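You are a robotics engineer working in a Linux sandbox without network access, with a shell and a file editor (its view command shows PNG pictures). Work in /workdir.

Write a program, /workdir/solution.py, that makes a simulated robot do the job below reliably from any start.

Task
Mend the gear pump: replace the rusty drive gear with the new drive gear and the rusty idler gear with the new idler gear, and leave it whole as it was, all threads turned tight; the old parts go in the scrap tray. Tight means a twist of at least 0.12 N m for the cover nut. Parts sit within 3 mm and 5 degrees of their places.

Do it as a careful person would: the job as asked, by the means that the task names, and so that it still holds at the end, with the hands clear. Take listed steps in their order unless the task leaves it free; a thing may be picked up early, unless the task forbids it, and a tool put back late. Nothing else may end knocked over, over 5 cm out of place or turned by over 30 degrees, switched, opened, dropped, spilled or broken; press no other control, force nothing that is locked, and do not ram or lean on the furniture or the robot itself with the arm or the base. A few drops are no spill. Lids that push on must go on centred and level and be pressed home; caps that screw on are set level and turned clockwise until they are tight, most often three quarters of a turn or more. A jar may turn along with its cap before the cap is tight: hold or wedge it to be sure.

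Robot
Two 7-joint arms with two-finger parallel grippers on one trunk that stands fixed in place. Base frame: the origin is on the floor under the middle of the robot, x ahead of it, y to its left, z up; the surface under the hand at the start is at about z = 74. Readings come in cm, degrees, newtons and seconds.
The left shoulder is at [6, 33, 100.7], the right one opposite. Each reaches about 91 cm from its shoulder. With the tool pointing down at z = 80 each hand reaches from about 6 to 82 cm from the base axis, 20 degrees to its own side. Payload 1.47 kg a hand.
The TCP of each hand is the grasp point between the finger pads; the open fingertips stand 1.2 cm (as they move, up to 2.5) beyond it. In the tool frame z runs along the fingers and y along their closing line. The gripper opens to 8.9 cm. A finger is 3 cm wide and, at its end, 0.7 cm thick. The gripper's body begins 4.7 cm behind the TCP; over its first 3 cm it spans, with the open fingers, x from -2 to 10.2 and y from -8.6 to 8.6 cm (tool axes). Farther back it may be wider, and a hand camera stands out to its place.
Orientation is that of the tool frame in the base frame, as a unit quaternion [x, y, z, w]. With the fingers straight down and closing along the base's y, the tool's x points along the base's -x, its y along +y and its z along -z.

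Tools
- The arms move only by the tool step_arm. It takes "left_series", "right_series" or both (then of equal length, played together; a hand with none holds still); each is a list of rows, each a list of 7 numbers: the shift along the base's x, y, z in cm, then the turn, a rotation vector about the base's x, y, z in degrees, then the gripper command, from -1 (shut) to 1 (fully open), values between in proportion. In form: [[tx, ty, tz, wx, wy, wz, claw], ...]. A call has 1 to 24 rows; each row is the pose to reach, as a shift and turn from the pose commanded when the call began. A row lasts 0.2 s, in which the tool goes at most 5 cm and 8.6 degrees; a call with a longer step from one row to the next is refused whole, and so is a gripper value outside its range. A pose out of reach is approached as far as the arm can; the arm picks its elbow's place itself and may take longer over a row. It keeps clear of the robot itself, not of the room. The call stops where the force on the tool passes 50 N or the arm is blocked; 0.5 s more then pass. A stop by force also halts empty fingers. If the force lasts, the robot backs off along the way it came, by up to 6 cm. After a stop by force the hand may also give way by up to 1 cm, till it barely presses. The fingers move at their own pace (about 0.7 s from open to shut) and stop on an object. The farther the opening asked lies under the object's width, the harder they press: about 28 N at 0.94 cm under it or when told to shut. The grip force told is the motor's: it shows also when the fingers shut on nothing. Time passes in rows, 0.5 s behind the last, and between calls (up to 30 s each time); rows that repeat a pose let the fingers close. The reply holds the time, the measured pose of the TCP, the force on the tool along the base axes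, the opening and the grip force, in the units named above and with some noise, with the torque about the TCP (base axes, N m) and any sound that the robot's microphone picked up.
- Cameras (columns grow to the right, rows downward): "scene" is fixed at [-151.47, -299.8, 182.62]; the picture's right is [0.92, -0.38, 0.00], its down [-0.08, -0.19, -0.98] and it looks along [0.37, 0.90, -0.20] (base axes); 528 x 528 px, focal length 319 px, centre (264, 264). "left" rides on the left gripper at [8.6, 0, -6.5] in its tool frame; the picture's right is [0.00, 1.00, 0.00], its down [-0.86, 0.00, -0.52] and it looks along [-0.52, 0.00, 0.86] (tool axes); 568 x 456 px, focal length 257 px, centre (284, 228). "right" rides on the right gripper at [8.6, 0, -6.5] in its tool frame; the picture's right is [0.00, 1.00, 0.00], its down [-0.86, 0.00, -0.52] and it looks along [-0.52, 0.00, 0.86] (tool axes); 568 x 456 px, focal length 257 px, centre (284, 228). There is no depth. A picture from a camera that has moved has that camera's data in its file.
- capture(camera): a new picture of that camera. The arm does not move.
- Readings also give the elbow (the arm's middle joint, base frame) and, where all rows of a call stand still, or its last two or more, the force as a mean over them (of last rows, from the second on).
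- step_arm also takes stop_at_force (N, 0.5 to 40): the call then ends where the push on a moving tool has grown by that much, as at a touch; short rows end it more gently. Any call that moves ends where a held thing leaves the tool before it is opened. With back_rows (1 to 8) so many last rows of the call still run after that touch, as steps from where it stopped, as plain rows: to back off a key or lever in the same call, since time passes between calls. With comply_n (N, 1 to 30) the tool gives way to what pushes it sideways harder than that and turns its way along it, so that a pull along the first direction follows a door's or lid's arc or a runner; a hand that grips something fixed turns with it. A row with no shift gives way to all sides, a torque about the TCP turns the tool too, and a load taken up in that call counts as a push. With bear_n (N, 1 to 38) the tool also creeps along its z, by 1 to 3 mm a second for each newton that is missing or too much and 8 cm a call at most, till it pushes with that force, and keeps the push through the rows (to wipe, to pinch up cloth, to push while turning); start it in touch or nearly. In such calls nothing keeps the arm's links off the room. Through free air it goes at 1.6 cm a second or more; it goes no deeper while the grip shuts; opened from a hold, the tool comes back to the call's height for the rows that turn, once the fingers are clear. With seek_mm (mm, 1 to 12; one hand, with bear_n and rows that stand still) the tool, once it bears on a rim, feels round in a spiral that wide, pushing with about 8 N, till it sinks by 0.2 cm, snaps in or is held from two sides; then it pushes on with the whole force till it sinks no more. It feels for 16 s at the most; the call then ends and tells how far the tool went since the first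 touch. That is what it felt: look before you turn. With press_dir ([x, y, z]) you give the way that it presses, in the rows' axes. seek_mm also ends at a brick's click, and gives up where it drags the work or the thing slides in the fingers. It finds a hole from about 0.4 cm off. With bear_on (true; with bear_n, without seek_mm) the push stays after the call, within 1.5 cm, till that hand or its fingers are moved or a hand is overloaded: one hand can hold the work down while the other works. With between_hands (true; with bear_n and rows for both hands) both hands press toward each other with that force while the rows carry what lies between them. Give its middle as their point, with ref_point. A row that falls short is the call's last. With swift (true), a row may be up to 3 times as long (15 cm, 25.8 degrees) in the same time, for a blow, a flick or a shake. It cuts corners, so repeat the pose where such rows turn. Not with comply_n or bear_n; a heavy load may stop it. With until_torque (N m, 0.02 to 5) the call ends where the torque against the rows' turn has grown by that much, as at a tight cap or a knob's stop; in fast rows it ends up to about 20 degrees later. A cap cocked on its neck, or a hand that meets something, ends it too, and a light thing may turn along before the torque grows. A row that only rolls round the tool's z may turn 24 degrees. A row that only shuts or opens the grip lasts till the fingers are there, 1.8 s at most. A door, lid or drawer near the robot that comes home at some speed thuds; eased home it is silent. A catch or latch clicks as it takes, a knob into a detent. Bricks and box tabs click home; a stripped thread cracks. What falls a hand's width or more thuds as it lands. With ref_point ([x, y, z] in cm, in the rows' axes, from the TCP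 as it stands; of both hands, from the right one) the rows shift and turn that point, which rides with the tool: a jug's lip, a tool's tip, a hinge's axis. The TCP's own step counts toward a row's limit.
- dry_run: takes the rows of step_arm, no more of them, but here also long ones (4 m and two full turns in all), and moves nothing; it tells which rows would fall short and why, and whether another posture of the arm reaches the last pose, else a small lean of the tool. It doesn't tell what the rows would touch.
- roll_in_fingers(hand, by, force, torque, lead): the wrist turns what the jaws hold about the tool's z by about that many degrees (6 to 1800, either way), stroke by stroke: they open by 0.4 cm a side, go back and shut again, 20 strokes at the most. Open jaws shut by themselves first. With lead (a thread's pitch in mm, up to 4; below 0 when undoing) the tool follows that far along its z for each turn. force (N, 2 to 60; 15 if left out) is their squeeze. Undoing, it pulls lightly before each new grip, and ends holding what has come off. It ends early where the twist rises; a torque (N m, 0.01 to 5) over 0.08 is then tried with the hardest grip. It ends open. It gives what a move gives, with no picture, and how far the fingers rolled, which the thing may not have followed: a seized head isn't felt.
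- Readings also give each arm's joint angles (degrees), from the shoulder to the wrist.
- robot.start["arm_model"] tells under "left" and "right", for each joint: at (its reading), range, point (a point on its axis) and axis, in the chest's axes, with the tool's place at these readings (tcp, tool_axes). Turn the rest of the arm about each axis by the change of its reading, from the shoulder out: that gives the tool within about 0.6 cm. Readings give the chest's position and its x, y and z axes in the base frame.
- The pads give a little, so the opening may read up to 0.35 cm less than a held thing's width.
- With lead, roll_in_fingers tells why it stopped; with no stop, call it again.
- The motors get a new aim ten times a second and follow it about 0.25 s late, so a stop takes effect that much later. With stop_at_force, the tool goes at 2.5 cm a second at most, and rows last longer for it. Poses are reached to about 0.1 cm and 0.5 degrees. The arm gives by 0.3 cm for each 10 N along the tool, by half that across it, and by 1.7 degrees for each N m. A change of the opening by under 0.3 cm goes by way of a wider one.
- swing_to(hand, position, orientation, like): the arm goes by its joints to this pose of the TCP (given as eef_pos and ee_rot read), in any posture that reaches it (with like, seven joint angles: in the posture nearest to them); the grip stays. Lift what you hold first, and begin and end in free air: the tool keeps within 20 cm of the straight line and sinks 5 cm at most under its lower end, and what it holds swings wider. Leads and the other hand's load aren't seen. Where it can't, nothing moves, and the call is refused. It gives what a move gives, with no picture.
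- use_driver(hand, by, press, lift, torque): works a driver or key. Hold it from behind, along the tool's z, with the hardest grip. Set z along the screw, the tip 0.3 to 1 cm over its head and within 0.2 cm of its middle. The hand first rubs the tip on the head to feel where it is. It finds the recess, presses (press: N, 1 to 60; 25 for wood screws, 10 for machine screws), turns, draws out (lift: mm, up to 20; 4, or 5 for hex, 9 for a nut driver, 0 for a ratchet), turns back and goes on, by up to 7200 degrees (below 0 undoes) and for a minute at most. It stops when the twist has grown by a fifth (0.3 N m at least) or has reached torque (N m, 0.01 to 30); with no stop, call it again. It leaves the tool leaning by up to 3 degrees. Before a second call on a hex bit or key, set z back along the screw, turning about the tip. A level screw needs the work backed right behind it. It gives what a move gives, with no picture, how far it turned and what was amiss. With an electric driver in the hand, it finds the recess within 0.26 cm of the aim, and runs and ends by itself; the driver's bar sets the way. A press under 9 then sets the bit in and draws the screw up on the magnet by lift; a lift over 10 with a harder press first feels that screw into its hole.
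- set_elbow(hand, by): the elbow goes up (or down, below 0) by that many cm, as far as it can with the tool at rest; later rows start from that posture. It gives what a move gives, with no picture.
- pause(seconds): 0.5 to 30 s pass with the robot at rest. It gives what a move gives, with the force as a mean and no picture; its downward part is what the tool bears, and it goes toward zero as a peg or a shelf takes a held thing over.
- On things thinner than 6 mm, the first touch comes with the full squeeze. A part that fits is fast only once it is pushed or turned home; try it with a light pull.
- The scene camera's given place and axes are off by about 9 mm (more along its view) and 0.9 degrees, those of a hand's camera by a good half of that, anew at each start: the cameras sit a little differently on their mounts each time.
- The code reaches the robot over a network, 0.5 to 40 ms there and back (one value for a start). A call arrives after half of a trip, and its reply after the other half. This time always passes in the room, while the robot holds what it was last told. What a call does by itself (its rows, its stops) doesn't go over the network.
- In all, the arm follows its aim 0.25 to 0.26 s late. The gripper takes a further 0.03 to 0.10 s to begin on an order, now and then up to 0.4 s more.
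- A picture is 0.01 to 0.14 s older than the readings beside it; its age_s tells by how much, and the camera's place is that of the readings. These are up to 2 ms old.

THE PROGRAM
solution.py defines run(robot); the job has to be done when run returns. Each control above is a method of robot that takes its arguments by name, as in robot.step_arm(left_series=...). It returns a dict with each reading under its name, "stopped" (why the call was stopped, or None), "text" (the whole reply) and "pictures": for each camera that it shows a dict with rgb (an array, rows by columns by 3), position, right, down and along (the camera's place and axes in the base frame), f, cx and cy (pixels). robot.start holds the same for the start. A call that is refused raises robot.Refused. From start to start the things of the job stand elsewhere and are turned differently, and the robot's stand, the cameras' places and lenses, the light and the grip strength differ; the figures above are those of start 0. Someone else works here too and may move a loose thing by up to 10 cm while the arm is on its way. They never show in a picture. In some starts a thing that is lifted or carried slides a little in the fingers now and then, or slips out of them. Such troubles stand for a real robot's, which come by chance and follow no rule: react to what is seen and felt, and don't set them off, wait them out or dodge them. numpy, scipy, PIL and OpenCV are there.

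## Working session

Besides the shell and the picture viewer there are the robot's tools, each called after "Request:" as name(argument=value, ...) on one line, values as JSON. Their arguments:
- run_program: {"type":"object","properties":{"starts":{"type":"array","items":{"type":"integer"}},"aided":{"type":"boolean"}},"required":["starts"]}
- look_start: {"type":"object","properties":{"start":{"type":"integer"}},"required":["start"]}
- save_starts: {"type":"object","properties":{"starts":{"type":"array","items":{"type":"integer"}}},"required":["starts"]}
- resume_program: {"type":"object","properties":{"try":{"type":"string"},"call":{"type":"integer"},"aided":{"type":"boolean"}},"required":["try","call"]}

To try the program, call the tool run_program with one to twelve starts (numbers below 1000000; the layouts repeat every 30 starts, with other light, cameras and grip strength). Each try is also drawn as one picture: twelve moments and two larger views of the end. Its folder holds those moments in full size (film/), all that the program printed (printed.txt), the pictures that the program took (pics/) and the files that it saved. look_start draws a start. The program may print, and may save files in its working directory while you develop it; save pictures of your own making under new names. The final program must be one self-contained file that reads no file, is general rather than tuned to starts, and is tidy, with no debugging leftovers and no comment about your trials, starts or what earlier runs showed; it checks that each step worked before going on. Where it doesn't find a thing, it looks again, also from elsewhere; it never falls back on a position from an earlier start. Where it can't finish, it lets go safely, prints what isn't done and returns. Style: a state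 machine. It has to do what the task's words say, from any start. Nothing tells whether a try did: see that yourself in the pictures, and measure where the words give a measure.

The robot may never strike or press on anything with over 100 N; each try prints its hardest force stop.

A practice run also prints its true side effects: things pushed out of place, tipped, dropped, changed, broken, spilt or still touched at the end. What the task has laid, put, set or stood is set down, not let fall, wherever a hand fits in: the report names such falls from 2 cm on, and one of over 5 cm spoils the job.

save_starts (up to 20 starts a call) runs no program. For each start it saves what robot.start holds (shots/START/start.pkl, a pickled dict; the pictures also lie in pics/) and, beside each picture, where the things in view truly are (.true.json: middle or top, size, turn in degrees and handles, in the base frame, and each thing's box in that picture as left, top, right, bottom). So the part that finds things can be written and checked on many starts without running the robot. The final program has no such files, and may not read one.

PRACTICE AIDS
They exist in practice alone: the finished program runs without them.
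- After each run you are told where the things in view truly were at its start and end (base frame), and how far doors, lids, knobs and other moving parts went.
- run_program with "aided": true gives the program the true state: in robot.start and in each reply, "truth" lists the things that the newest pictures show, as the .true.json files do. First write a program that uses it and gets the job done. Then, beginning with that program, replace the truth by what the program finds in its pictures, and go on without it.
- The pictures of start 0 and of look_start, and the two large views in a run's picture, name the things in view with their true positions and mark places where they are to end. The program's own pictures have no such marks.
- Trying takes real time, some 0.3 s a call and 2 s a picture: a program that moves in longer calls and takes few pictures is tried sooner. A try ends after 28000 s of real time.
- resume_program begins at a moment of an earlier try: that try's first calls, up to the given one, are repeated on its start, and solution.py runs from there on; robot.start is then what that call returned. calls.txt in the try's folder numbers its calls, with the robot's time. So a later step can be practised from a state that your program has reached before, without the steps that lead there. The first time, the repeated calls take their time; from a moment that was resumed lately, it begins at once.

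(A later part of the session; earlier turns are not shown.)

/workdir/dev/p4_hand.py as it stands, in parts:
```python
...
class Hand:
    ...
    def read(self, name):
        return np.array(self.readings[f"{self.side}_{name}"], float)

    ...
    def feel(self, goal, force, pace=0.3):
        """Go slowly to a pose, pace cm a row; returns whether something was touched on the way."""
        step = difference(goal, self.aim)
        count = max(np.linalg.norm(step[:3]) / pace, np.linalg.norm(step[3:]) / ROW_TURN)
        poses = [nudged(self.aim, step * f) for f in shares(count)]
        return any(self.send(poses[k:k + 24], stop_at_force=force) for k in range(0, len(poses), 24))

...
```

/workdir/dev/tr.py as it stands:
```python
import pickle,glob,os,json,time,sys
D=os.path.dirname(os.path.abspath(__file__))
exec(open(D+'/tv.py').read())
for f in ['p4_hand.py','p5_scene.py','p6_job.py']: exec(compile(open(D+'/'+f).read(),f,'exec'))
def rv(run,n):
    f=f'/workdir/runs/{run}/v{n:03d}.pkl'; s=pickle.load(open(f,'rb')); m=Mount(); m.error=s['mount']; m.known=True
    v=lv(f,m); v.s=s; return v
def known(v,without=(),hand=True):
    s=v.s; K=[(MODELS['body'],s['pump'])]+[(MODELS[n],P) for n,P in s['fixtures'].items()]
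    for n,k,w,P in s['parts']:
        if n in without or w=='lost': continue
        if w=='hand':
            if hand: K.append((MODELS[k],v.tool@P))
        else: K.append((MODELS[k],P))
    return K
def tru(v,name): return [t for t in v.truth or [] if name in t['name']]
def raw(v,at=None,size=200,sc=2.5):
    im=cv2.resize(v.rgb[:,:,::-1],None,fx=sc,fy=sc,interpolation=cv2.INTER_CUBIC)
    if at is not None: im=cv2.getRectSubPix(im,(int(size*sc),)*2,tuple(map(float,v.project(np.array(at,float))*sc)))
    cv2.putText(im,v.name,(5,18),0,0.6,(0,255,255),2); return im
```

```bash
cd /workdir/runs/014_start4; cat log.txt | sed 's/step_ l//; s/stopped in row/row/; s/(left hand): FORCE.*/FORCE/; s/stop_at_force/f/; s/, tilt: [^/]*\///; s/{.bear_n.*\]}/SEEK/' | cut -c1-330
```

```text
[223 t 383.9 r 475]     n8  [51.06 15.22 95.42] F [0.2, 0.8, -2.2] T [0.0, -0.02, 0.0] op 1.39 27.7 j [98, 38, -92, 112, 40, 74, 23] 
[224 t 385.2 r 477]    set_e l n0 {'by': 15} [51.07 15.23 95.42] F [0.0, 0.6, -1.6] T [-0.01, -0.01, 0.02] op 1.39 28.1 j [87, 10, -69, 114, 11, 63, 44] 
[224 t 385.2 r 477] ELBOW [11.46, 26.39, 129.17] head pan, tilt: [6.1, 55.9]
[226 t 386.2 r 479]   LOOK 26 left
[226 t 386.2 r 479]   REFIT new drive gear held score 0.40 change [-0.07 -0.04  0.1 ] [ 0.   1.4 -0.9] mid [50.98 15.15 92.13] y0.9 t1.5 TRUE [51.1, 15.3, 92.2] y0.0 t0
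[226 t 386.2 r 479] TRIAL new drive gear [0, 0, 0, 0, 0, 0] tool [51.02 15.31 83.57]
[227 t 387.3 r 481]     n2  [51.1  15.22 87.9 ] F [-1.1, -0.6, -1.5] T [0.04, -0.03, 0.02] op 1.39 27.8 j [80, 19, -62, 120, 21, 53, 37] 
[228 t 391.1 r 484]     n17 {'f': 4} [50.99 15.29 83.8 ] F [-1.0, 0.0, -2.4] T [-0.01, 0.03, 0.0] op 1.39 28.3 j [75, 23, -56, 122, 26, 48, 33] row 16 FORCE
[228 t 391.1 r 484]    height 0.23 off [-0.03 -0.02]
[229 t 393.4 r 486]     n9 {'f': 15} [50.95 15.32 87.99] F [-0.2, -0.5, -2.1] T [0.01, 0.03, -0.01] op 1.39 28.0 j [79, 18, -61, 120, 19, 53, 38] 
[231 t 394.5 r 488]   LOOK 27 left
[231 t 394.5 r 488]   REFIT new drive gear held score 0.51 change [ 0.05 -0.04 -0.04] [ 0.1 -1.5 -0.2] mid [50.98 15.35 84.93] y0.3 t1.4 TRUE [51.0, 15.4, 84.8] y0.0 t1
[231 t 394.5 r 488] TRIAL new drive gear [0.25, 0, 0, 0, 0, 0] tool [51.27 15.31 83.57]
[232 t 395.4 r 489]     n1  [51.29 15.4  88.06] F [0.1, 0.1, -2.7] T [0.0, -0.01, 0.0] op 1.39 28.0 j [78, 18, -60, 120, 20, 53, 37] 
[233 t 397.6 r 491]     n17 {'f': 4} [51.23 15.3  86.19] F [-0.2, 1.3, -2.1] T [0.01, -0.02, 0.01] op 1.39 28.0 j [76, 20, -58, 121, 22, 51, 36] row 8 FORCE
[233 t 397.6 r 491]    height 2.62 off [-0.04 -0.01]
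[234 t 401.5 r 495]     n2 SEEK [50.9  15.28 83.51] F [-1.59, 0.21, 1.33] T [-0.02, 0.04, 0.0] op 1.36 27.8 j [74, 22, -55, 123, 25, 46, 34] row 2 (left hand): it sank and bears again, or is held from two sides; the commanded pose is now the measured one
[234 t 401.5 r 495]    SEEK  row 2 (left hand): it sank and bears again, or is held from two sides; the commanded pose is now the measured one
[234 t 401.5 r 495]    height -0.06 off [-0.37 -0.03]
[235 t 403.9 r 497]     n9 {'f': 15} [50.98 15.24 88.01] F [-0.6, -0.3, -2.5] T [-0.02, 0.01, 0.0] op 1.36 28.0 j [78, 16, -60, 121, 18, 52, 39] 
[237 t 404.9 r 499]   LOOK 28 left
[237 t 404.9 r 499]   REFIT new drive gear held score 0.50 change [ 0.08 -0.05 -0.05] [ 0.1 -0.8  0.8] mid [51.07 15.28 84.92] y-0.6 t0.5 TRUE [51.1, 15.3, 84.8] y-1.0 t0
[237 t 404.9 r 499] TRIAL new drive gear [0, -0.38, 0, 0, 0, 0] tool [51.02 14.93 83.57]
[238 t 405.8 r 500]     n1  [51.11 14.95 88.01] F [0.6, -0.7, -3.1] T [-0.03, 0.0, 0.02] op 1.36 28.0 j [77, 17, -59, 120, 19, 53, 38] 
[239 t 407.9 r 501]     n17 {'f': 4} [51.03 14.93 86.44] F [-0.1, -0.5, -3.3] T [0.03, -0.02, 0.01] op 1.36 28.0 j [76, 19, -57, 121, 21, 51, 37] row 7 FORCE
[239 t 407.9 r 501]    height 2.87 off [ 0.01 -0.  ]
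[240 t 413.9 r 507]     n2 SEEK [50.94 15.26 83.5 ] F [-0.79, 0.21, 2.91] T [-0.01, 0.02, 0.02] op 1.36 27.9 j [73, 22, -53, 123, 24, 47, 34] row 2 (left hand): it sank and bears again, or is held from two sides; the commanded pose is now the measured one
[240 t 413.9 r 507]    SEEK  row 2 (left hand): it sank and bears again, or is held from two sides; the commanded pose is now the measured one
[240 t 413.9 r 507]    height -0.07 off [-0.08  0.33]
[241 t 416.2 r 510]     n9 {'f': 15} [50.99 15.26 87.94] F [0.5, 0.3, -2.3] T [0.03, 0.0, 0.01] op 1.36 28.5 j [76, 16, -57, 121, 17, 52, 39] 
[243 t 417.2 r 512]   LOOK 29 left
[243 t 417.2 r 512]   REFIT new drive gear held score 0.49 change [ 0.07 -0.05 -0.09] [ 0.1 -1.   1.3] mid [51.04 15.32 84.87] y-1.4 t0.9 TRUE [51.1, 15.3, 84.8] y-2.0 t0
[243 t 417.2 r 512] TRIAL new drive gear [0, 0, 0, 0, 3, 0] tool [51.22 15.31 83.57]
[244 t 418.2 r 513]     n1  [51.29 15.3  87.9 ] F [0.6, 0.9, -1.7] T [-0.01, -0.01, -0.01] op 1.36 27.3 j [73, 19, -56, 117, 20, 57, 36] 
[245 t 420.8 r 516]     n17 {'f': 4} [51.28 15.33 85.49] F [0.6, -0.5, -1.6] T [-0.03, -0.06, -0.01] op 1.36 28.0 j [71, 21, -53, 118, 23, 54, 34] row 10 FORCE
[245 t 420.8 r 516]    height 1.92 off [0.06 0.02]
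[246 t 426.9 r 526]     n2 SEEK [51.07 15.28 83.51] F [-2.1, -1.12, 3.74] T [-0.01, 0.06, -0.04] op 1.36 28.0 j [70, 23, -51, 120, 25, 50, 35] row 2 (left hand): it sank and bears again, or is held from two sides; the commanded pose is now the measured one
[246 t 426.9 r 526]    SEEK  row 2 (left hand): it sank and bears again, or is held from two sides; the commanded pose is now the measured one
[246 t 426.9 r 526]    height -0.06 off [-0.15 -0.03]
[247 t 429.2 r 531]     n9 {'f': 15} [51.17 15.36 88.05] F [0.1, 0.6, -1.9] T [0.01, 0.02, -0.01] op 1.36 27.8 j [72, 17, -55, 118, 18, 56, 39] 
[249 t 430.3 r 533]   LOOK 30 left
[249 t 430.3 r 533]   REFIT new drive gear held score 0.48 change [ 0.11 -0.04 -0.1 ] [-0.1  0.3  1.6] mid [51.09 15.37 84.96] y0.0 t1.9 TRUE [51.1, 15.4, 84.9] y-1.0 t1
[249 t 430.3 r 533] TRIAL new drive gear [0, 0, 0, 0, 0, 0] tool [51.02 15.31 83.57]
[250 t 431.2 r 535]     n1  [51.07 15.36 88.04] F [0.3, 0.4, -1.8] T [0.04, -0.04, 0.01] op 1.36 27.7 j [74, 16, -55, 120, 16, 52, 39] 
[251 t 435.2 r 540]     n17 {'f': 4} [50.98 15.28 83.5 ] F [-0.6, -0.8, -1.9] T [-0.01, -0.06, 0.0] op 1.36 28.0 j [70, 21, -50, 123, 23, 47, 35] row 17 FORCE
[251 t 435.2 r 540]    height -0.07 off [-0.04 -0.03]
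[252 t 436.4 r 541]     n2  [50.98 15.28 83.51] F [-0.16, -0.05, -0.36] T [0.0, -0.04, 0.0] op 3.02 0.0 j [70, 21, -50, 123, 23, 47, 35] 
[253 t 437.3 r 542]     n2  [51.02 15.33 90.07] F [0.4, 0.5, -0.2] T [0.01, 0.0, 0.0] op 3.02 0.0 j [74, 12, -55, 120, 12, 54, 42] 
[255 t 438.4 r 544]   LOOK 31 left
[255 t 438.4 r 544]   REFIT new drive gear  score 0.62 change [-0.   -0.04 -0.05] [ 0.  -0.1 -2.4] mid [51.   15.28 80.41] y-2.4 t0.1 TRUE [51.0, 15.3, 80.3] y-2.0 t0
[255 t 438.4 r 544] STATE pick_up new idler gear
[257 t 440.7 r 547]     n4  [61.38 12.65 87.34] F [0.2, 0.4, 0.4] T [0.0, 0.07, 0.02] op 8.85 0.1 j [57, 37, -47, 93, 30, 63, 38] 
[259 t 441.7 r 549]   LOOK 32 left
[259 t 441.7 r 549]   REFIT new idler gear  score 0.63 change [-0.01 -0.   -0.  ] [ 0.  -0.  -0.3] mid [61.26 12.58 77.49] y20.3 t0.0 TRUE [61.3, 12.6, 77.4] y-70.0 t0
[260 t 443.2 r 550]     n2  [61.34 12.66 87.33] F [0.06, -0.17, -0.03] T [-0.03, 0.01, -0.01] op 2.97 0.2 j [57, 37, -47, 93, 30, 63, 38] 
[261 t 445.8 r 552]     n10 {'f': 6} [61.34 12.5  82.44] F [-0.4, -0.4, -0.8] T [0.03, 0.0, 0.0] op 2.97 0.1 j [55, 41, -43, 96, 32, 57, 36] 
[262 t 446.5 r 553]     n1  [61.21 12.66 82.01] F [0.0, 0.8, -0.3] T [-0.01, 0.07, -0.01] op 2.97 0.0 j [56, 41, -43, 97, 33, 56, 36] 
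[263 t 447.2 r 553]     n1  [61.26 12.55 81.8 ] F [-0.3, -0.5, -0.2] T [0.02, 0.04, 0.0] op 2.97 0.1 j [55, 41, -43, 96, 33, 56, 35] 
[264 t 448.4 r 555]     n2  [61.27 12.55 81.82] F [-0.21, -0.04, 0.35] T [-0.04, 0.0, -0.01] op 1.41 27.9 j [55, 41, -43, 96, 33, 56, 35] 
[265 t 449.3 r 556]     n2 {'f': 15} [61.16 12.56 82.7 ] F [0.3, -0.5, -1.7] T [-0.03, -0.03, 0.02] op 1.41 27.7 j [55, 40, -43, 96, 32, 57, 36] 
[267 t 452.1 r 559]     n11  [51.01 11.66 95.25] F [0.0, 0.1, -2.2] T [0.0, -0.01, 0.04] op 1.41 27.9 j [53, 7, -29, 112, 4, 62, -68] 
[268 t 453.0 r 561]    set_e l n0 {'by': 15} [51.15 11.68 95.29] F [0.5, -0.2, -2.2] T [-0.03, 0.0, -0.01] op 1.41 28.4 j [53, 7, -29, 112, 4, 62, -68] 
[268 t 453.0 r 561] ELBOW [13.37, 28.19, 129.4] head pan, tilt: [6.1, 55.9]
[270 t 454.0 r 563]   LOOK 33 left
[270 t 454.0 r 563]   REFIT new idler gear held score 0.46 change [ 0.04 -0.04  0.  ] [-0.  -0.4 -0.8] mid [51.14 11.64 90.92] y-104.1 t0.4 TRUE [51.1, 11.6, 90.9] y165.0 t0
[270 t 454.0 r 563] TRIAL new idler gear [0, 0, 0, 0, 0, 0] tool [51.   11.73 83.44]
[271 t 455.2 r 564]     n2  [50.99 11.71 87.82] F [0.4, 0.2, -2.1] T [0.03, 0.01, -0.01] op 1.41 27.9 j [55, 13, -31, 118, 9, 51, -71] 
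[272 t 459.2 r 568]     n17 {'f': 4} [51.01 11.69 83.44] F [0.3, -0.2, -2.0] T [0.01, 0.0, 0.0] op 1.41 27.7 j [53, 18, -29, 120, 12, 45, -73] row 17 FORCE
[272 t 459.2 r 568]    height 0.00 off [ 0.01 -0.04]
[273 t 461.6 r 572]     n9 {'f': 15} [51.05 11.77 87.77] F [0.5, 0.4, -2.1] T [-0.01, -0.01, 0.0] op 1.41 27.7 j [54, 13, -30, 118, 8, 51, -71] 
[275 t 462.7 r 574]   LOOK 34 left
[275 t 462.7 r 574]   REFIT new idler gear held score 0.52 change [ 0.07 -0.02 -0.07] [-0.1 -0.4 -1.4] mid [51.02 11.7  83.48] y-103.5 t0.4 TRUE [51.0, 11.7, 83.3] y165.0 t0
[275 t 462.7 r 574] TRIAL new idler gear [0, 0, 0, 0, 0, 8] tool [51.   11.73 83.44]
[276 t 463.7 r 575]     n2  [51.01 11.72 87.75] F [-1.3, -0.6, -1.5] T [0.03, -0.04, -0.01] op 1.41 27.4 j [54, 13, -31, 118, 9, 51, -63] 
[277 t 466.5 r 578]     n17 {'f': 4} [51.04 11.7  85.2 ] F [-0.6, 0.9, -1.3] T [0.02, 0.02, -0.01] op 1.41 28.7 j [53, 16, -29, 120, 10, 47, -65] row 11 FORCE
[277 t 466.5 r 578]    height 1.76 off [ 0.04 -0.03]
[278 t 475.1 r 587]     n2 SEEK [50.88 11.73 83.45] F [-1.27, 0.69, 4.51] T [-0.03, -0.03, 0.01] op 1.41 28.0 j [52, 17, -28, 122, 11, 43, -64] row 2 (left hand): it sank and bears again, or is held from two sides; the commanded pose is now the measured one
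[278 t 475.1 r 587]    SEEK  row 2 (left hand): it sank and bears again, or is held from two sides; the commanded pose is now the measured one
[278 t 475.1 r 587]    height 0.01 off [-0.12  0.  ]
[279 t 477.4 r 590]     n9 {'f': 15} [50.86 11.72 87.82] F [-0.9, -0.6, -2.8] T [0.02, -0.03, -0.02] op 1.41 28.5 j [53, 12, -29, 120, 7, 49, -61] 
[281 t 478.4 r 593]   LOOK 35 left
[281 t 478.4 r 593]   REFIT new idler gear held score 0.57 change [ 0.05 -0.05 -0.02] [ 0.  -0.3 -1.2] mid [51.   11.65 83.55] y-95.5 t1.1 TRUE [51.0, 11.7, 83.4] y174.0 t1
[281 t 478.4 r 593] TRIAL new idler gear [-0.2, 0.2, 0, 0, 0, 0] tool [50.8  11.93 83.44]
[282 t 479.5 r 595]     n2  [50.78 11.93 87.81] F [0.6, -0.2, -2.1] T [-0.01, 0.05, -0.02] op 1.41 27.9 j [51, 12, -27, 119, 7, 51, -70] 
[283 t 481.5 r 597]     n17 {'f': 4} [50.76 11.91 86.35] F [-0.6, 0.4, -2.3] T [-0.01, -0.01, 0.03] op 1.41 27.6 j [51, 14, -27, 120, 8, 49, -71] row 7 FORCE
[283 t 481.5 r 597]    height 2.91 off [-0.04 -0.02]
[284 t 485.3 r 604]     n2 SEEK [50.95 11.75 83.42] F [0.53, -0.53, 0.49] T [-0.03, -0.01, -0.02] op 1.38 27.9 j [50, 17, -25, 121, 10, 44, -72] row 2 (left hand): it sank and bears again, or is held from two sides; the commanded pose is now the measured one
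[284 t 485.3 r 604]    SEEK  row 2 (left hand): it sank and bears again, or is held from two sides; the commanded pose is now the measured one
[284 t 485.3 r 604]    height -0.02 off [ 0.15 -0.18]
[285 t 487.7 r 607]     n9 {'f': 15} [50.99 11.85 87.84] F [-0.2, -0.5, -2.2] T [0.01, -0.02, -0.01] op 1.38 27.6 j [50, 12, -26, 119, 7, 50, -70] 
[287 t 488.7 r 609]   LOOK 36 left
[287 t 488.7 r 610]   REFIT new idler gear held score 0.56 change [ 0.04 -0.04 -0.01] [ 0.1 -0.4 -2.6] mid [51.02 11.78 83.49] y-102.4 t0.3 TRUE [51.0, 11.8, 83.4] y167.0 t0
[287 t 488.7 r 610] TRIAL new idler gear [0, 0, 0, 0, 0, 0] tool [51.   11.73 83.44]
[288 t 489.6 r 611]     n1  [50.98 11.84 87.82] F [0.3, -0.3, -2.4] T [0.0, 0.0, 0.02] op 1.38 27.5 j [50, 12, -26, 119, 7, 50, -70] 
[289 t 493.6 r 616]     n17 {'f': 4} [50.97 11.78 83.42] F [0.5, -0.1, -2.0] T [-0.01, -0.05, 0.0] op 1.38 27.8 j [48, 17, -24, 121, 10, 44, -72] row 17 FORCE
[289 t 493.6 r 616]    height -0.02 off [-0.03  0.05]
[290 t 494.8 r 618]     n2  [50.98 11.78 83.44] F [0.07, 0.05, -0.45] T [0.01, 0.02, -0.01] op 3.03 0.0 j [48, 17, -24, 121, 10, 44, -72] 
[291 t 496.0 r 619]     n2  [51.04 11.66 90.33] F [-0.4, 0.1, 0.2] T [-0.03, 0.02, 0.02] op 3.03 0.2 j [49, 10, -25, 117, 5, 54, -69] 
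[293 t 497.0 r 621]   LOOK 37 left
[293 t 497.0 r 621]   REFIT new idler gear  score 0.58 change [ 0.01  0.   -0.02] [ 0.  -0.   2.3] mid [51.01 11.72 79.08] y-102.7 t0.0 TRUE [51.0, 11.7, 79.0] y167.0 t0
[293 t 497.0 r 621] STATE pick_up wear plate
[295 t 501.1 r 625]     n16  [37.84 34.98 82.08] F [-0.2, -0.1, 0.0] T [0.0, 0.04, -0.03] op 8.87 0.1 j [24, -15, -30, 158, -13, 36, 51] 
[297 t 502.1 r 627]   LOOK 38 left
[297 t 502.1 r 627]   REFIT wear plate  score 0.51 change [ 0.21 -0.06 -0.01] [ 0. -0. -0.] mid [38.17 34.95 74.5 ] y-44.9 t0.2 TRUE [38.2, 35.0, 74.4] y-135.0 t0
[298 t 503.5 r 628]     n2  [37.88 34.99 82.03] F [0.12, -0.29, 0.35] T [-0.01, -0.03, 0.02] op 7.2 0.2 j [24, -15, -30, 158, -13, 35, 51] 
[299 t 506.0 r 631]     n10 {'f': 6} [38.18 34.94 77.01] F [-0.4, 0.4, 0.1] T [0.01, 0.01, -0.01] op 7.2 0.1 j [27, -3, -32, 159, -4, 23, 44] 
[300 t 506.8 r 631]     n1  [38.18 34.94 76.7 ] F [0.3, 0.3, 0.5] T [-0.04, 0.0, 0.02] op 7.2 0.2 j [27, -2, -32, 159, -3, 22, 44] 
[301 t 507.5 r 632]     n1  [38.3  34.96 76.51] F [-0.6, -0.1, -0.3] T [-0.01, -0.02, 0.0] op 7.2 0.1 j [28, -1, -31, 159, -2, 22, 43] 
[302 t 508.8 r 635]     n2  [38.2  34.97 76.48] F [-0.16, -0.17, 0.86] T [0.19, -0.11, 0.05] op 5.59 28.1 j [28, -1, -31, 159, -2, 22, 43] 
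[303 t 509.8 r 637]     n2 {'f': 15} [38.1  35.   77.56] F [-0.3, 0.1, -3.4] T [-0.02, 0.01, -0.01] op 5.59 28.2 j [27, -4, -31, 159, -6, 24, 46] 
[305 t 512.9 r 642]     n12  [51.29 13.6  90.01] F [-0.4, 0.5, -3.8] T [0.01, -0.03, 0.0] op 5.59 27.7 j [33, 9, -10, 118, 2, 54, 112] 
[306 t 513.8 r 643]    set_e l n0 {'by': 15} [51.29 13.57 90.1 ] F [1.2, 0.3, -3.6] T [-0.02, 0.02, 0.03] op 5.59 28.3 j [33, 9, -10, 118, 2, 54, 112] 
[306 t 513.8 r 643] ELBOW [14.62, 28.78, 128.82] head pan, tilt: [6.1, 55.9]
[308 t 514.8 r 645]   LOOK 39 left
[308 t 514.8 r 646]   REFIT wear plate held score 0.63 change [-0.08 -0.04  0.11] [ 0.1 -0.   0.1] mid [51.23 13.45 87.94] y-0.3 t0.4 TRUE [51.3, 13.6, 88.0] y-90.0 t0
[308 t 514.8 r 646] TRIAL wear plate [0.3, 0, 0, 0, 0, 0] tool [51.3  13.56 82.99]
[309 t 515.7 r 647]     n1  [51.53 13.62 89.15] F [0.4, 0.0, -3.2] T [0.01, 0.03, -0.01] op 5.59 28.4 j [33, 10, -10, 118, 2, 53, 111] 
[310 t 517.8 r 651]     n22 {'f': 4} [51.34 13.53 87.59] F [-0.2, 0.3, -2.1] T [0.02, 0.0, 0.02] op 5.59 28.0 j [33, 11, -10, 119, 2, 50, 111] row 8 FORCE
[310 t 517.8 r 651]    height 4.60 off [ 0.04 -0.03]
[311 t 524.8 r 667]     n2 SEEK [50.97 13.44 83.04] F [-0.92, 0.58, 0.3] T [-0.23, -0.03, -0.04] op 5.59 27.9 j [33, 15, -10, 122, 3, 43, 112] row 2 (left hand): it sank and bears again, or is held from two sides; the commanded pose is now the measured one
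[311 t 524.8 r 667]    SEEK  row 2 (left hand): it sank and bears again, or is held from two sides; the commanded pose is now the measured one
[311 t 524.8 r 667]    height 0.05 off [-0.33 -0.12]
[312 t 527.9 r 672]     n13 {'f': 15} [50.96 13.45 89.1 ] F [0.4, -0.4, -3.6] T [0.02, 0.01, 0.0] op 5.59 27.9 j [33, 9, -10, 119, 2, 52, 113] 
[314 t 529.0 r 675]   LOOK 40 left
[314 t 529.0 r 675]   REFIT wear plate held score 0.62 change [-0.05 -0.06  0.07] [-0.1  0.2 -0.1] mid [50.93 13.37 87.03] y0.5 t0.6 TRUE [51.0, 13.5, 87.0] y-90.0 t0
[314 t 529.0 r 675] TRIAL wear plate [0, 0, 0, 0, 0, 2.5] tool [51.   13.56 82.99]
[315 t 529.9 r 678]     n1  [51.05 13.6  89.09] F [-0.1, -0.9, -4.1] T [0.03, 0.0, 0.01] op 5.59 27.6 j [33, 9, -10, 119, 2, 52, 114] 
[316 t 532.4 r 682]     n22 {'f': 4} [51.07 13.53 86.68] F [0.4, 0.4, -3.0] T [-0.04, -0.01, -0.01] op 5.59 27.9 j [33, 11, -10, 121, 3, 48, 114] row 10 FORCE
[316 t 532.4 r 682]    height 3.69 off [ 0.07 -0.03]
[317 t 538.7 r 693]     n2 SEEK [51.04 13.47 83.01] F [-0.14, -0.23, 0.26] T [0.14, -0.01, 0.04] op 5.59 27.9 j [34, 16, -10, 122, 1, 44, 114] row 2 (left hand): it sank and bears again, or is held from two sides; the commanded pose is now the measured one
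[317 t 538.7 r 693]    SEEK  row 2 (left hand): it sank and bears again, or is held from two sides; the commanded pose is now the measured one
[317 t 538.7 r 693]    height 0.02 off [ 0.04 -0.09]
[318 t 541.8 r 699]     n13 {'f': 15} [51.08 13.43 89.12] F [-0.4, 0.9, -3.8] T [0.01, 0.01, -0.01] op 5.59 28.3 j [34, 10, -10, 118, -1, 53, 114] 
[320 t 542.9 r 702]   LOOK 41 left
[320 t 542.9 r 702]   REFIT wear plate held score 0.62 change [-0.05 -0.05  0.05] [-0.  -1.8 -0.1] mid [51.06 13.41 87.01] y0.1 t0.8 TRUE [51.1, 13.5, 87.0] y-90.0 t0
[320 t 542.9 r 702] TRIAL wear plate [0, 0, 0, 0, 0, 0] tool [51.   13.56 82.99]
[321 t 543.7 r 703]     n1  [51.04 13.51 89.07] F [-0.1, 0.0, -3.4] T [-0.01, -0.01, 0.02] op 5.59 27.8 j [33, 9, -10, 119, 2, 52, 112] 
[322 t 548.6 r 712]     n22 {'f': 4} [51.02 13.5  83.19] F [-0.2, -0.2, -3.7] T [-0.02, 0.03, 0.0] op 5.59 27.6 j [33, 15, -9, 123, 3, 43, 111] row 22 FORCE
[322 t 548.6 r 712]    height 0.20 off [ 0.02 -0.06]
[323 t 549.9 r 714]     n2  [50.99 13.53 83.27] F [0.04, -0.05, -1.08] T [-0.05, 0.04, -0.02] op 7.19 0.0 j [33, 15, -9, 123, 3, 43, 111] 
[324 t 550.8 r 714]     n2  [51.02 13.68 89.56] F [0.5, 0.0, 0.6] T [-0.01, 0.0, -0.01] op 7.19 0.0 j [33, 9, -10, 119, 2, 53, 112] 
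[326 t 551.8 r 716]   LOOK 42 left
[326 t 551.8 r 716]   REFIT wear plate  score 0.80 change [ 0.03 -0.17 -0.21] [-0.  -0.   0.2] mid [51.04 13.35 80.8 ] y0.2 t0.0 TRUE [51.0, 13.5, 80.9] y-90.0 t0
[326 t 551.8 r 716] STATE pick_up pump cover
[328 t 554.4 r 719]     n8  [59.92 32.94 81.93] F [0.4, 0.6, -0.4] T [0.0, 0.0, 0.01] op 8.89 0.1 j [15, 25, -16, 111, 9, 46, 84] 
[330 t 555.5 r 721]   LOOK 43 left
[330 t 555.5 r 721]   REFIT pump cover  score 0.46 change [ 0.02 -0.02 -0.  ] [ 0.  -0.  -0.1] mid [60.01 33.04 74.9 ] y0.0 t0.1 TRUE [60.1, 33.0, 75.0] y-90.0 t0
[331 t 556.9 r 722]     n2  [59.92 32.91 81.98] F [-0.2, 0.01, -0.06] T [-0.01, 0.02, 0.01] op 7.19 0.0 j [15, 25, -16, 111, 9, 45, 84] 
[332 t 559.4 r 724]     n10 {'f': 6} [60.02 33.03 77.12] F [-0.7, -0.6, 0.4] T [0.01, 0.02, -0.02] op 7.19 0.0 j [14, 30, -15, 112, 12, 39, 82] 
[333 t 560.1 r 725]     n1  [59.99 33.14 76.74] F [0.5, 0.8, 0.7] T [-0.01, -0.02, 0.04] op 7.19 0.1 j [14, 31, -14, 112, 12, 39, 82] 
[334 t 560.9 r 725]     n1  [60.   33.   76.54] F [0.1, 0.3, 0.3] T [0.0, -0.02, -0.02] op 7.19 0.1 j [14, 31, -14, 112, 12, 39, 82] 
[335 t 562.6 r 729]     n2  [60.02 33.   76.55] F [-0.17, 0.15, 1.72] T [-0.19, 0.05, -0.01] op 5.61 28.4 j [14, 31, -14, 112, 12, 39, 82] 
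[336 t 563.6 r 730]     n2 {'f': 15} [60.04 32.92 77.46] F [-0.3, -0.7, -1.9] T [0.0, 0.01, -0.01] op 5.61 27.9 j [14, 30, -15, 112, 12, 40, 82] 
[338 t 566.1 r 734]     n9  [50.98 13.51 89.86] F [-0.1, -1.2, -3.2] T [-0.01, 0.0, 0.03] op 5.61 27.9 j [32, 8, -9, 119, 2, 53, 112] 
[339 t 567.0 r 736]    set_e l n0 {'by': 15} [51.03 13.52 89.9 ] F [0.5, -0.2, -3.0] T [0.0, -0.01, -0.05] op 5.61 28.3 j [32, 8, -9, 119, 1, 53, 112] 
[339 t 567.0 r 736] ELBOW [14.34, 28.71, 128.99] head pan, tilt: [6.1, 55.9]
[341 t 568.0 r 738]   LOOK 44 left
[341 t 568.0 r 738]   REFIT pump cover held score 0.56 change [-0.14 -0.03  0.07] [-0.4  0.5 -0.5] mid [51.02 13.42 88.14] y0.5 t0.7 TRUE [51.0, 13.5, 88.4] y-90.0 t0
[341 t 568.0 r 738] TRIAL pump cover [0, 0.3, 0, 0, 0, 0] tool [51.   13.78 83.85]
[342 t 568.9 r 739]     n1  [50.94 13.78 89.09] F [0.3, -0.5, -2.2] T [-0.01, 0.0, 0.03] op 5.61 27.9 j [32, 9, -9, 120, 2, 52, 112] 
[343 t 571.2 r 744]     n20 {'f': 4} [51.03 13.73 87.45] F [-0.1, -1.2, -1.1] T [0.0, -0.01, -0.02] op 5.61 27.8 j [32, 10, -9, 121, 2, 49, 112] row 9 FORCE
[343 t 571.2 r 744]    height 3.60 off [ 0.03 -0.05]
[344 t 575.6 r 756]     n2 SEEK [51.04 13.55 83.88] F [-0.59, -0.86, 0.18] T [0.0, -0.05, 0.03] op 5.61 27.8 j [31, 14, -8, 122, 3, 44, 111] row 2 (left hand): it sank and bears again, or is held from two sides; the commanded pose is now the measured one
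[344 t 575.6 r 756]    SEEK  row 2 (left hand): it sank and bears again, or is held from two sides; the commanded pose is now the measured one
[344 t 575.6 r 756]    height 0.03 off [ 0.04 -0.23]
[345 t 578.3 r 761]     n11 {'f': 15} [51.03 13.62 89.19] F [-0.4, 0.2, -2.5] T [0.03, -0.01, -0.01] op 5.61 27.5 j [31, 9, -8, 119, 2, 52, 112] 
[347 t 579.4 r 764]   LOOK 45 left
[347 t 579.4 r 764]   REFIT pump cover held score 0.57 change [-0.14 -0.04  0.07] [-0.4  0.6 -0.4] mid [51.   13.45 87.4 ] y0.4 t0.6 TRUE [51.0, 13.6, 87.6] y-90.0 t0
[347 t 579.4 r 764] TRIAL pump cover [0.2, 0, 0, 0, 0, 2] tool [51.2  13.48 83.85]
[348 t 580.3 r 765]     n1  [51.21 13.54 89.15] F [0.1, 0.1, -2.8] T [-0.06, 0.01, 0.01] op 5.61 27.5 j [32, 9, -8, 119, 2, 52, 114] 
[349 t 582.5 r 769]     n20 {'f': 4} [51.16 13.54 87.41] F [-1.6, 0.6, -0.3] T [0.04, 0.04, 0.0] op 5.61 27.9 j [31, 11, -8, 120, 2, 49, 114] row 8 FORCE
[349 t 582.5 r 769]    height 3.56 off [-0.04  0.06]
[350 t 585.3 r 775]     n2 SEEK [51.13 13.65 86.26] F [-2.08, 0.58, 2.35] T [0.0, 0.01, -0.06] op 5.61 28.3 j [30, 11, -8, 122, 5, 46, 110] row 2 (left hand): it sank and bears again, or is held from two sides; the commanded pose is now the measured one
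[350 t 585.3 r 775]    SEEK  row 2 (left hand): it sank and bears again, or is held from two sides; the commanded pose is now the measured one
[350 t 585.3 r 775]    height 2.41 off [-0.07  0.17]
[351 t 586.3 r 777]     n10 {'f': 4} [51.13 13.65 86.26] F [0.5, -0.1, -3.1] T [0.05, -0.01, -0.02] op 5.61 27.7 j [30, 11, -8, 122, 5, 46, 110] row 2 FORCE
[351 t 586.3 r 777]    height 2.41 off [-0.07  0.17]
[352 t 596.4 r 799]     n2 SEEK [51.01 13.64 85.64] F [-1.48, -0.84, 5.37] T [0.01, -0.04, -0.03] op 5.61 27.8 j [30, 12, -8, 122, 6, 46, 108] row 2 (left hand): it sank and bears again, or is held from two sides; the commanded pose is now the measured one
[352 t 596.4 r 799]    SEEK  row 2 (left hand): it sank and bears again, or is held from two sides; the commanded pose is now the measured one
[352 t 596.4 r 799]    height 1.79 off [-0.19  0.16]
[353 t 597.6 r 803]     n8 {'f': 4} [51.03 13.65 85.52] F [-0.8, -1.2, -1.9] T [0.03, -0.01, 0.02] op 5.61 28.0 j [30, 12, -8, 122, 6, 46, 109] row 3 FORCE
[353 t 597.6 r 803]    height 1.67 off [-0.17  0.17]
[354 t 606.1 r 834]     n2 SEEK [50.94 13.65 83.88] F [-1.01, -0.12, 3.95] T [0.0, 0.02, -0.03] op 5.61 27.9 j [30, 13, -7, 123, 5, 43, 109] row 2 (left hand): it sank and bears again, or is held from two sides; the commanded pose is now the measured one
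[354 t 606.1 r 834]    SEEK  row 2 (left hand): it sank and bears again, or is held from two sides; the commanded pose is now the measured one
[354 t 606.1 r 834]    height 0.03 off [-0.26  0.17]
[355 t 608.8 r 840]     n11 {'f': 15} [50.86 13.7  89.18] F [-0.1, 0.5, -1.5] T [0.02, 0.01, -0.02] op 5.61 28.2 j [30, 8, -8, 121, 4, 50, 110] 
[357 t 609.9 r 843]   LOOK 46 left
[357 t 609.9 r 843]   REFIT pump cover held score 0.47 change [-0.28 -0.03  0.28] [-0.2  0.2 -0.1] mid [50.88 13.35 87.2 ] y0.1 t1.8 TRUE [50.9, 13.6, 87.7] y-90.0 t0
[357 t 609.9 r 843] TRIAL pump cover [0, 0, 0, 0, 0, 0] tool [51.   13.48 83.85]
[358 t 610.7 r 844]     n1  [50.87 13.49 89.18] F [0.6, 0.5, -2.4] T [0.01, 0.0, -0.01] op 5.61 27.8 j [31, 9, -8, 119, 1, 52, 112] 
[359 t 613.0 r 847]     n20 {'f': 4} [50.97 13.45 87.27] F [0.3, 0.5, -2.0] T [-0.02, 0.03, 0.0] op 5.61 27.7 j [31, 11, -7, 120, 2, 49, 112] row 9 FORCE
[359 t 613.0 r 847]    height 3.42 off [-0.03 -0.03]
[360 t 632.2 r 913]     n2 SEEK [50.95 13.14 83.56] F [0.72, -0.21, 4.37] T [0.01, -0.22, -0.23] op 5.64 28.2 j [30, 14, -7, 122, 3, 44, 112] 
[360 t 632.2 r 913]    SEEK , tilt: [6.1, 55.9]
[360 t 632.2 r 913]    height -0.29 off [-0.05 -0.34]
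[361 t 634.2 r 920]     n2  [50.95 13.15 83.56] F [0.14, -0.07, -0.08] T [-0.04, 0.01, -0.01] op 7.21 0.0 j [30, 14, -6, 122, 3, 44, 112] 
[362 t 635.1 r 921]     n2  [50.79 13.27 89.02] F [-0.7, 0.4, -0.7] T [0.02, 0.01, 0.02] op 7.21 0.0 j [30, 9, -7, 119, 1, 52, 113] 
[364 t 636.1 r 922]   LOOK 47 left
[364 t 636.1 r 923]   REFIT pump cover  score 0.71 change [-0.11 -0.19 -0.31] [0.1 0.  0.3] mid [50.9  13.33 81.9 ] y0.3 t0.1 TRUE [50.9, 13.5, 82.4] y-90.0 t0
[364 t 636.1 r 923] STATE pick_up cover nut
[366 t 638.3 r 925]     n6  [37.66 13.36 81.91] F [-0.3, 1.1, 0.0] T [-0.01, 0.0, -0.01] op 8.87 0.1 j [33, -3, -2, 148, 0, 35, 92] 
[368 t 639.3 r 927]   LOOK 48 left
[368 t 639.3 r 927]   REFIT cover nut  score 0.66 change [ 0.02 -0.03 -0.  ] [ 0.  -0.   0.6] mid [38.06 13.02 74.85] y-179.6 t0.1 TRUE [38.1, 13.1, 74.7] y27.0 t0 | [38.1, 21.0, 74.7] y29.0 t0
[369 t 640.9 r 928]     n2  [37.7  13.38 81.91] F [-0.25, 0.16, -0.06] T [-0.01, -0.02, 0.02] op 2.94 0.0 j [33, -3, -2, 148, 0, 35, 92] 
[370 t 643.2 r 930]     n9 {'f': 6} [38.09 12.88 77.71] F [-0.3, -0.1, 0.4] T [0.0, 0.03, 0.03] op 2.94 0.1 j [33, 5, -1, 148, 0, 27, 93] 
[371 t 644.0 r 930]     n1  [38.09 13.07 77.25] F [-0.3, 0.0, 0.1] T [0.01, -0.02, -0.02] op 2.94 0.1 j [33, 6, -1, 148, 0, 26, 93] 
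[372 t 644.7 r 931]     n1  [38.09 13.   77.02] F [-0.4, -0.1, 0.3] T [0.01, -0.01, -0.01] op 2.94 0.0 j [33, 6, -1, 148, 1, 26, 92] 
[373 t 646.0 r 933]     n2  [38.12 13.04 77.  ] F [0.04, -0.09, -0.04] T [-0.02, -0.01, 0.04] op 1.7 27.8 j [33, 6, -1, 148, 1, 26, 92] 
[374 t 647.0 r 934]     n2 {'f': 15} [38.14 13.   77.97] F [0.7, -0.8, -0.7] T [0.03, -0.02, 0.03] op 1.7 27.8 j [33, 5, -1, 148, 0, 28, 92] 
[376 t 649.7 r 940]     n7  [50.93 19.02 90.9 ] F [-0.8, 0.1, -0.4] T [0.0, -0.02, -0.01] op 1.7 28.1 j [25, 4, -8, 122, 0, 54, 77] 
[377 t 650.6 r 941]    set_e l n0 {'by': 15} [50.94 19.03 90.9 ] F [0.7, -0.3, -0.8] T [0.01, 0.02, 0.01] op 1.7 27.9 j [25, 4, -8, 122, 0, 54, 77] 
[377 t 650.6 r 941] ELBOW [13.0, 30.7, 129.41] head pan, tilt: [6.1, 55.9]
[379 t 651.6 r 944]   LOOK 49 left
[379 t 651.6 r 944]   REFIT cover nut held score 0.47 change [-0.02 -0.    0.02] [-0.   1.4  3.6] mid [50.92 18.92 88.72] y176.8 t1.7 TRUE [50.9, 19.0, 88.6] y31.0 t0 | [38.1, 21.0, 74.7] y29.0 t0
[379 t 651.6 r 944] TRIAL cover nut [0, 0, 0, 0, 0, 0] tool [51.02 19.36 85.9 ]
[380 t 653.2 r 946]     n1  [50.93 19.1  89.06] F [0.1, -1.0, -0.4] T [-0.01, -0.04, 0.01] op 1.7 27.5 j [25, 6, -8, 124, 1, 51, 77] 
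[381 t 655.5 r 951]     n8 {'f': 4} [51.08 19.25 87.19] F [-1.3, 0.3, 0.2] T [0.03, 0.02, 0.04] op 1.7 27.6 j [24, 8, -8, 125, 1, 48, 76] row 8 FORCE
[381 t 655.5 r 951]    height 1.29 off [ 0.06 -0.11]
[382 t 656.9 r 953]     n4 {'f': 15} [51.12 19.24 88.76] F [0.4, -0.3, 0.3] T [0.04, 0.03, -0.01] op 1.7 27.9 j [24, 6, -8, 124, 1, 51, 77] 
[384 t 657.9 r 956]   LOOK 50 left
[384 t 657.9 r 956]   REFIT cover nut held score 0.48 change [-0.05 -0.    0.05] [0.  1.5 3.8] mid [51.07 19.11 86.52] y176.5 t1.8 TRUE [51.1, 19.2, 86.5] y31.0 t0 | [38.1, 21.0, 74.7] y29.0 t0
[384 t 657.9 r 956] TRIAL cover nut [0.25, 0, 0, 0, 0, 0] tool [51.27 19.36 85.9 ]
[385 t 658.9 r 957]     n1  [51.36 19.28 88.76] F [0.2, 0.1, -0.2] T [0.01, 0.0, 0.02] op 1.7 27.8 j [24, 6, -8, 123, 1, 51, 76] 
[386 t 660.9 r 959]     n8 {'f': 4} [51.36 19.25 87.24] F [0.2, 0.5, 0.4] T [0.02, 0.01, -0.01] op 1.7 28.0 j [24, 8, -8, 124, 1, 48, 76] row 7 FORCE
[386 t 660.9 r 959]    height 1.34 off [ 0.09 -0.11]
[387 t 673.1 r 977]     n2 SEEK [51.01 19.33 86.83] F [-0.21, 0.43, 7.42] T [-0.01, -0.03, 0.0] op 1.7 28.3 j [24, 7, -7, 126, 1, 47, 77] row 2 (left hand): it sank and bears again, or is held from two sides; the commanded pose is now the measured one
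[387 t 673.1 r 977]    SEEK  row 2 (left hand): it sank and bears again, or is held from two sides; the commanded pose is now the measured one
[387 t 673.1 r 977]    height 0.93 off [-0.26 -0.03]
[388 t 674.2 r 980]     n4 {'f': 15} [51.01 19.32 86.8 ] F [1.7, -0.3, -1.9] T [-0.02, -0.02, 0.01] op 1.7 27.9 j [24, 7, -7, 126, 1, 47, 77] row 3 FORCE
[390 t 675.3 r 982]   LOOK 51 left
[390 t 675.3 r 982]   REFIT cover nut held score 0.47 change [-0.14 -0.01  0.06] [-0.   0.5  4. ] mid [50.95 19.14 84.58] y176.2 t1.2 TRUE [51.0, 19.3, 84.6] y30.0 t0 | [38.1, 21.0, 74.7] y29.0 t0
[390 t 675.3 r 982] TRIAL cover nut [0, -0.35, 0, 0, 0, 0] tool [51.02 19.01 85.9 ]
[391 t 676.2 r 984]     n1  [51.02 18.98 88.92] F [-0.4, 0.3, 0.5] T [0.03, 0.01, 0.0] op 1.7 27.5 j [24, 6, -7, 124, 1, 51, 77] 
[392 t 678.2 r 987]     n8 {'f': 4} [51.01 19.   87.2 ] F [-0.2, -0.6, 0.4] T [0.0, 0.01, -0.02] op 1.7 27.9 j [24, 7, -7, 125, 1, 48, 76] row 7 FORCE
[392 t 678.2 r 987]    height 1.30 off [-0.01 -0.01]
[393 t 679.5 r 990]     n4 {'f': 15} [51.   19.   88.82] F [0.6, -0.1, -0.9] T [0.01, -0.02, -0.03] op 1.7 27.8 j [24, 6, -7, 124, 1, 50, 77] 
[395 t 680.6 r 994]   LOOK 52 left
[395 t 680.6 r 994]   REFIT cover nut held score 0.48 change [-0.02  0.   -0.05] [ 0.  -0.7  3. ] mid [51.01 18.9  86.69] y177.2 t0.7 TRUE [51.0, 19.0, 86.6] y30.0 t1 | [38.1, 21.0, 74.7] y29.0 t0
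[395 t 680.6 r 994] TRIAL cover nut [0, 0, 0, 3, 0, 0] tool [51.02 19.21 85.9 ]
[396 t 681.6 r 996]     n1  [51.11 19.15 88.87] F [-0.2, -0.8, -0.3] T [-0.01, 0.03, -0.02] op 1.7 28.4 j [25, 6, -7, 123, -3, 52, 80] 
[397 t 683.9 r 999]     n8 {'f': 4} [51.02 19.23 86.8 ] F [0.9, -0.4, 0.5] T [-0.06, -0.05, -0.01] op 1.71 28.0 j [24, 8, -7, 124, -2, 48, 80] row 8 FORCE
[397 t 683.9 r 999]    height 0.90 off [-0.    0.02]
[398 t 685.1 r1001]     n4 {'f': 15} [51.02 19.23 86.79] F [1.6, 0.4, -1.3] T [0.01, -0.01, -0.02] op 1.71 27.8 j [24, 8, -7, 124, -2, 48, 80] row 3 FORCE
[400 t 686.1 r1003]   LOOK 53 left
[400 t 686.1 r1003]   REFIT cover nut held score 0.42 change [-0.02 -0.   -0.05] [ 0.  -1.2  4.6] mid [51.01 19.25 84.66] y175.7 t2.0 TRUE [51.0, 19.3, 84.6] y30.0 t0 | [38.1, 21.0, 74.7] y29.0 t0
[400 t 686.1 r1003] TRIAL cover nut [0, 0, 0, 0, 0, 0] tool [51.02 19.36 85.9 ]
[401 t 687.2 r1005]     n1  [51.02 19.28 87.1 ] F [1.6, 0.5, -1.6] T [-0.01, -0.02, 0.03] op 1.69 27.6 j [24, 8, -6, 125, 1, 48, 77] row 1 (left hand): the force on the tool passed its limit at 50 N (the readings are from after the stop); the commanded pose is now the mea
```

```bash
cd /workdir/dev; cat tv.py | head -70; cat > t7.py <<'E'
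exec(open('/workdir/dev/tr.py').read())
ims=[]
for n in (22,23,24,31,34,37):
    v=rv('013_start4',n); im=v.rgb[:,:,::-1].copy(); m=im.copy(); m[v.wood]=(0,200,0); m[v.open_sky==0]//=3
    ims.append(np.vstack([im,m]))
cv2.imwrite('/workdir/v/a.png',cv2.resize(np.vstack([np.hstack(ims[:3]),np.hstack(ims[3:])]),None,fx=.85,fy=.85))
E
python3 t7.py
```

```text
import pickle,glob,os,json,time,sys
D=os.path.dirname(os.path.abspath(__file__))
for f in ['p0_head.py','p1_models.py','p2_vision.py','p3_find.py']:
    if os.path.exists(D+'/'+f): exec(compile(open(D+'/'+f).read(),f,'exec'))
np.set_printoptions(suppress=True,precision=3,linewidth=160)
def lv(f,mount):
    s=pickle.load(open(f,'rb'))
    v=View(s['pic'],mount,s['opening'] if 'opening' in s else s['last'][s['cam']+'_opening']); v.name=f.split('/')[-1][:-4]; v.truth=s.get('truth'); v.hand=s['cam']
    return v
def draw(v,items=(),sc=2,crop=None,mask=True,text=''):
    im=cv2.resize(v.rgb[:,:,::-1],None,fx=sc,fy=sc,interpolation=cv2.INTER_CUBIC)
    if mask:
        cs,_=cv2.findContours(cv2.resize(v.open_sky,None,fx=sc,fy=sc,interpolation=cv2.INTER_NEAREST),cv2.RETR_LIST,cv2.CHAIN_APPROX_NONE)
        cv2.drawContours(im,cs,-1,(255,0,255),1)
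    c=None
    for m,P in items:
        _,uv,n=v.outline(m,P)
        if not len(uv): continue
        off,q=v.nearest_edges(uv,n,2.0)
        c=(uv.min(0)+uv.max(0))/2
        for p,o,qq in zip(uv,off,q):
            cv2.circle(im,tuple(np.round((p+0.5)*sc-0.5).astype(int).clip(-9999,9999).tolist()),1,(0,255,0) if qq>0.3 and abs(o)<1 else (0,0,255),-1)
    if crop and c is not None: im=cv2.getRectSubPix(im,(int(crop*sc),int(crop*sc)),tuple(map(float,c.clip(0,[567,455])*sc)))
    cv2.putText(im,getattr(v,'name','')+' '+text,(5,18),0,0.6,(0,255,255),2)
    return im
def sheet(ims,cols,out='/workdir/v/a.png'):
    H=max(i.shape[0] for i in ims);W=max(i.shape[1] for i in ims)
    ims=[cv2.copyMakeBorder(i,0,H-i.shape[0],0,W-i.shape[1],0) for i in ims]
    while len(ims)%cols: ims.append(ims[0]*0)
    cv2.imwrite(out,np.vstack([np.hstack(ims[i:i+cols]) for i in range(0,len(ims),cols)]))
def pv(P): return np.r_[P[:3,3],rotvec(P)]
def load(s,names=None):
    cal=pickle.load(open(D+'/cal.pkl','rb')); M={}
    for side in 'LR':
        M[side]=Mount(); M[side].error=cal[s,side]; M[side].known=True
    V={}
    for f in sorted(glob.glob(f'{D}/../runs/008_start{s}/*[0-9].pkl')):
        n=f.split('/')[-1][:-4]
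        if names and n not in names: continue
        V[n]=lv(f,M[pickle.load(open(f,'rb'))['cam'][0].upper()])
    st=pickle.load(open(f'{D}/../runs/008_start{s}/start.pkl','rb'))
    for side in ('left','right'):
        v=View(st['pictures'][side],M[side[0].upper()],8.9); v.name='s'+side[0].upper(); V[v.name]=v
    T=pickle.load(open(f'{D}/../runs/008_start{s}/truth.pkl','rb'))
    return V,T
def ortho(v,frame,xr,yr,ppc=30):
    xs=np.arange(xr[0],xr[1],1/ppc); ys=np.arange(yr[0],yr[1],1/ppc)
    g=np.stack([*np.meshgrid(xs,ys,indexing='ij'),np.zeros((len(xs),len(ys)))],-1)
    im=sample(v.rgb[:,:,::-1].copy(),v.project(apply(frame,g))).copy()
    for x in range(int(np.ceil(xr[0])),int(xr[1])+1):
        for y in range(int(np.ceil(yr[0])),int(yr[1])+1):
            cv2.circle(im,(int((y-yr[0])*ppc),int((x-xr[0])*ppc)),2 if x%5==0 and y%5==0 else 1,(255,0,0) if x and y else (0,255,255),-1)
    return im
```

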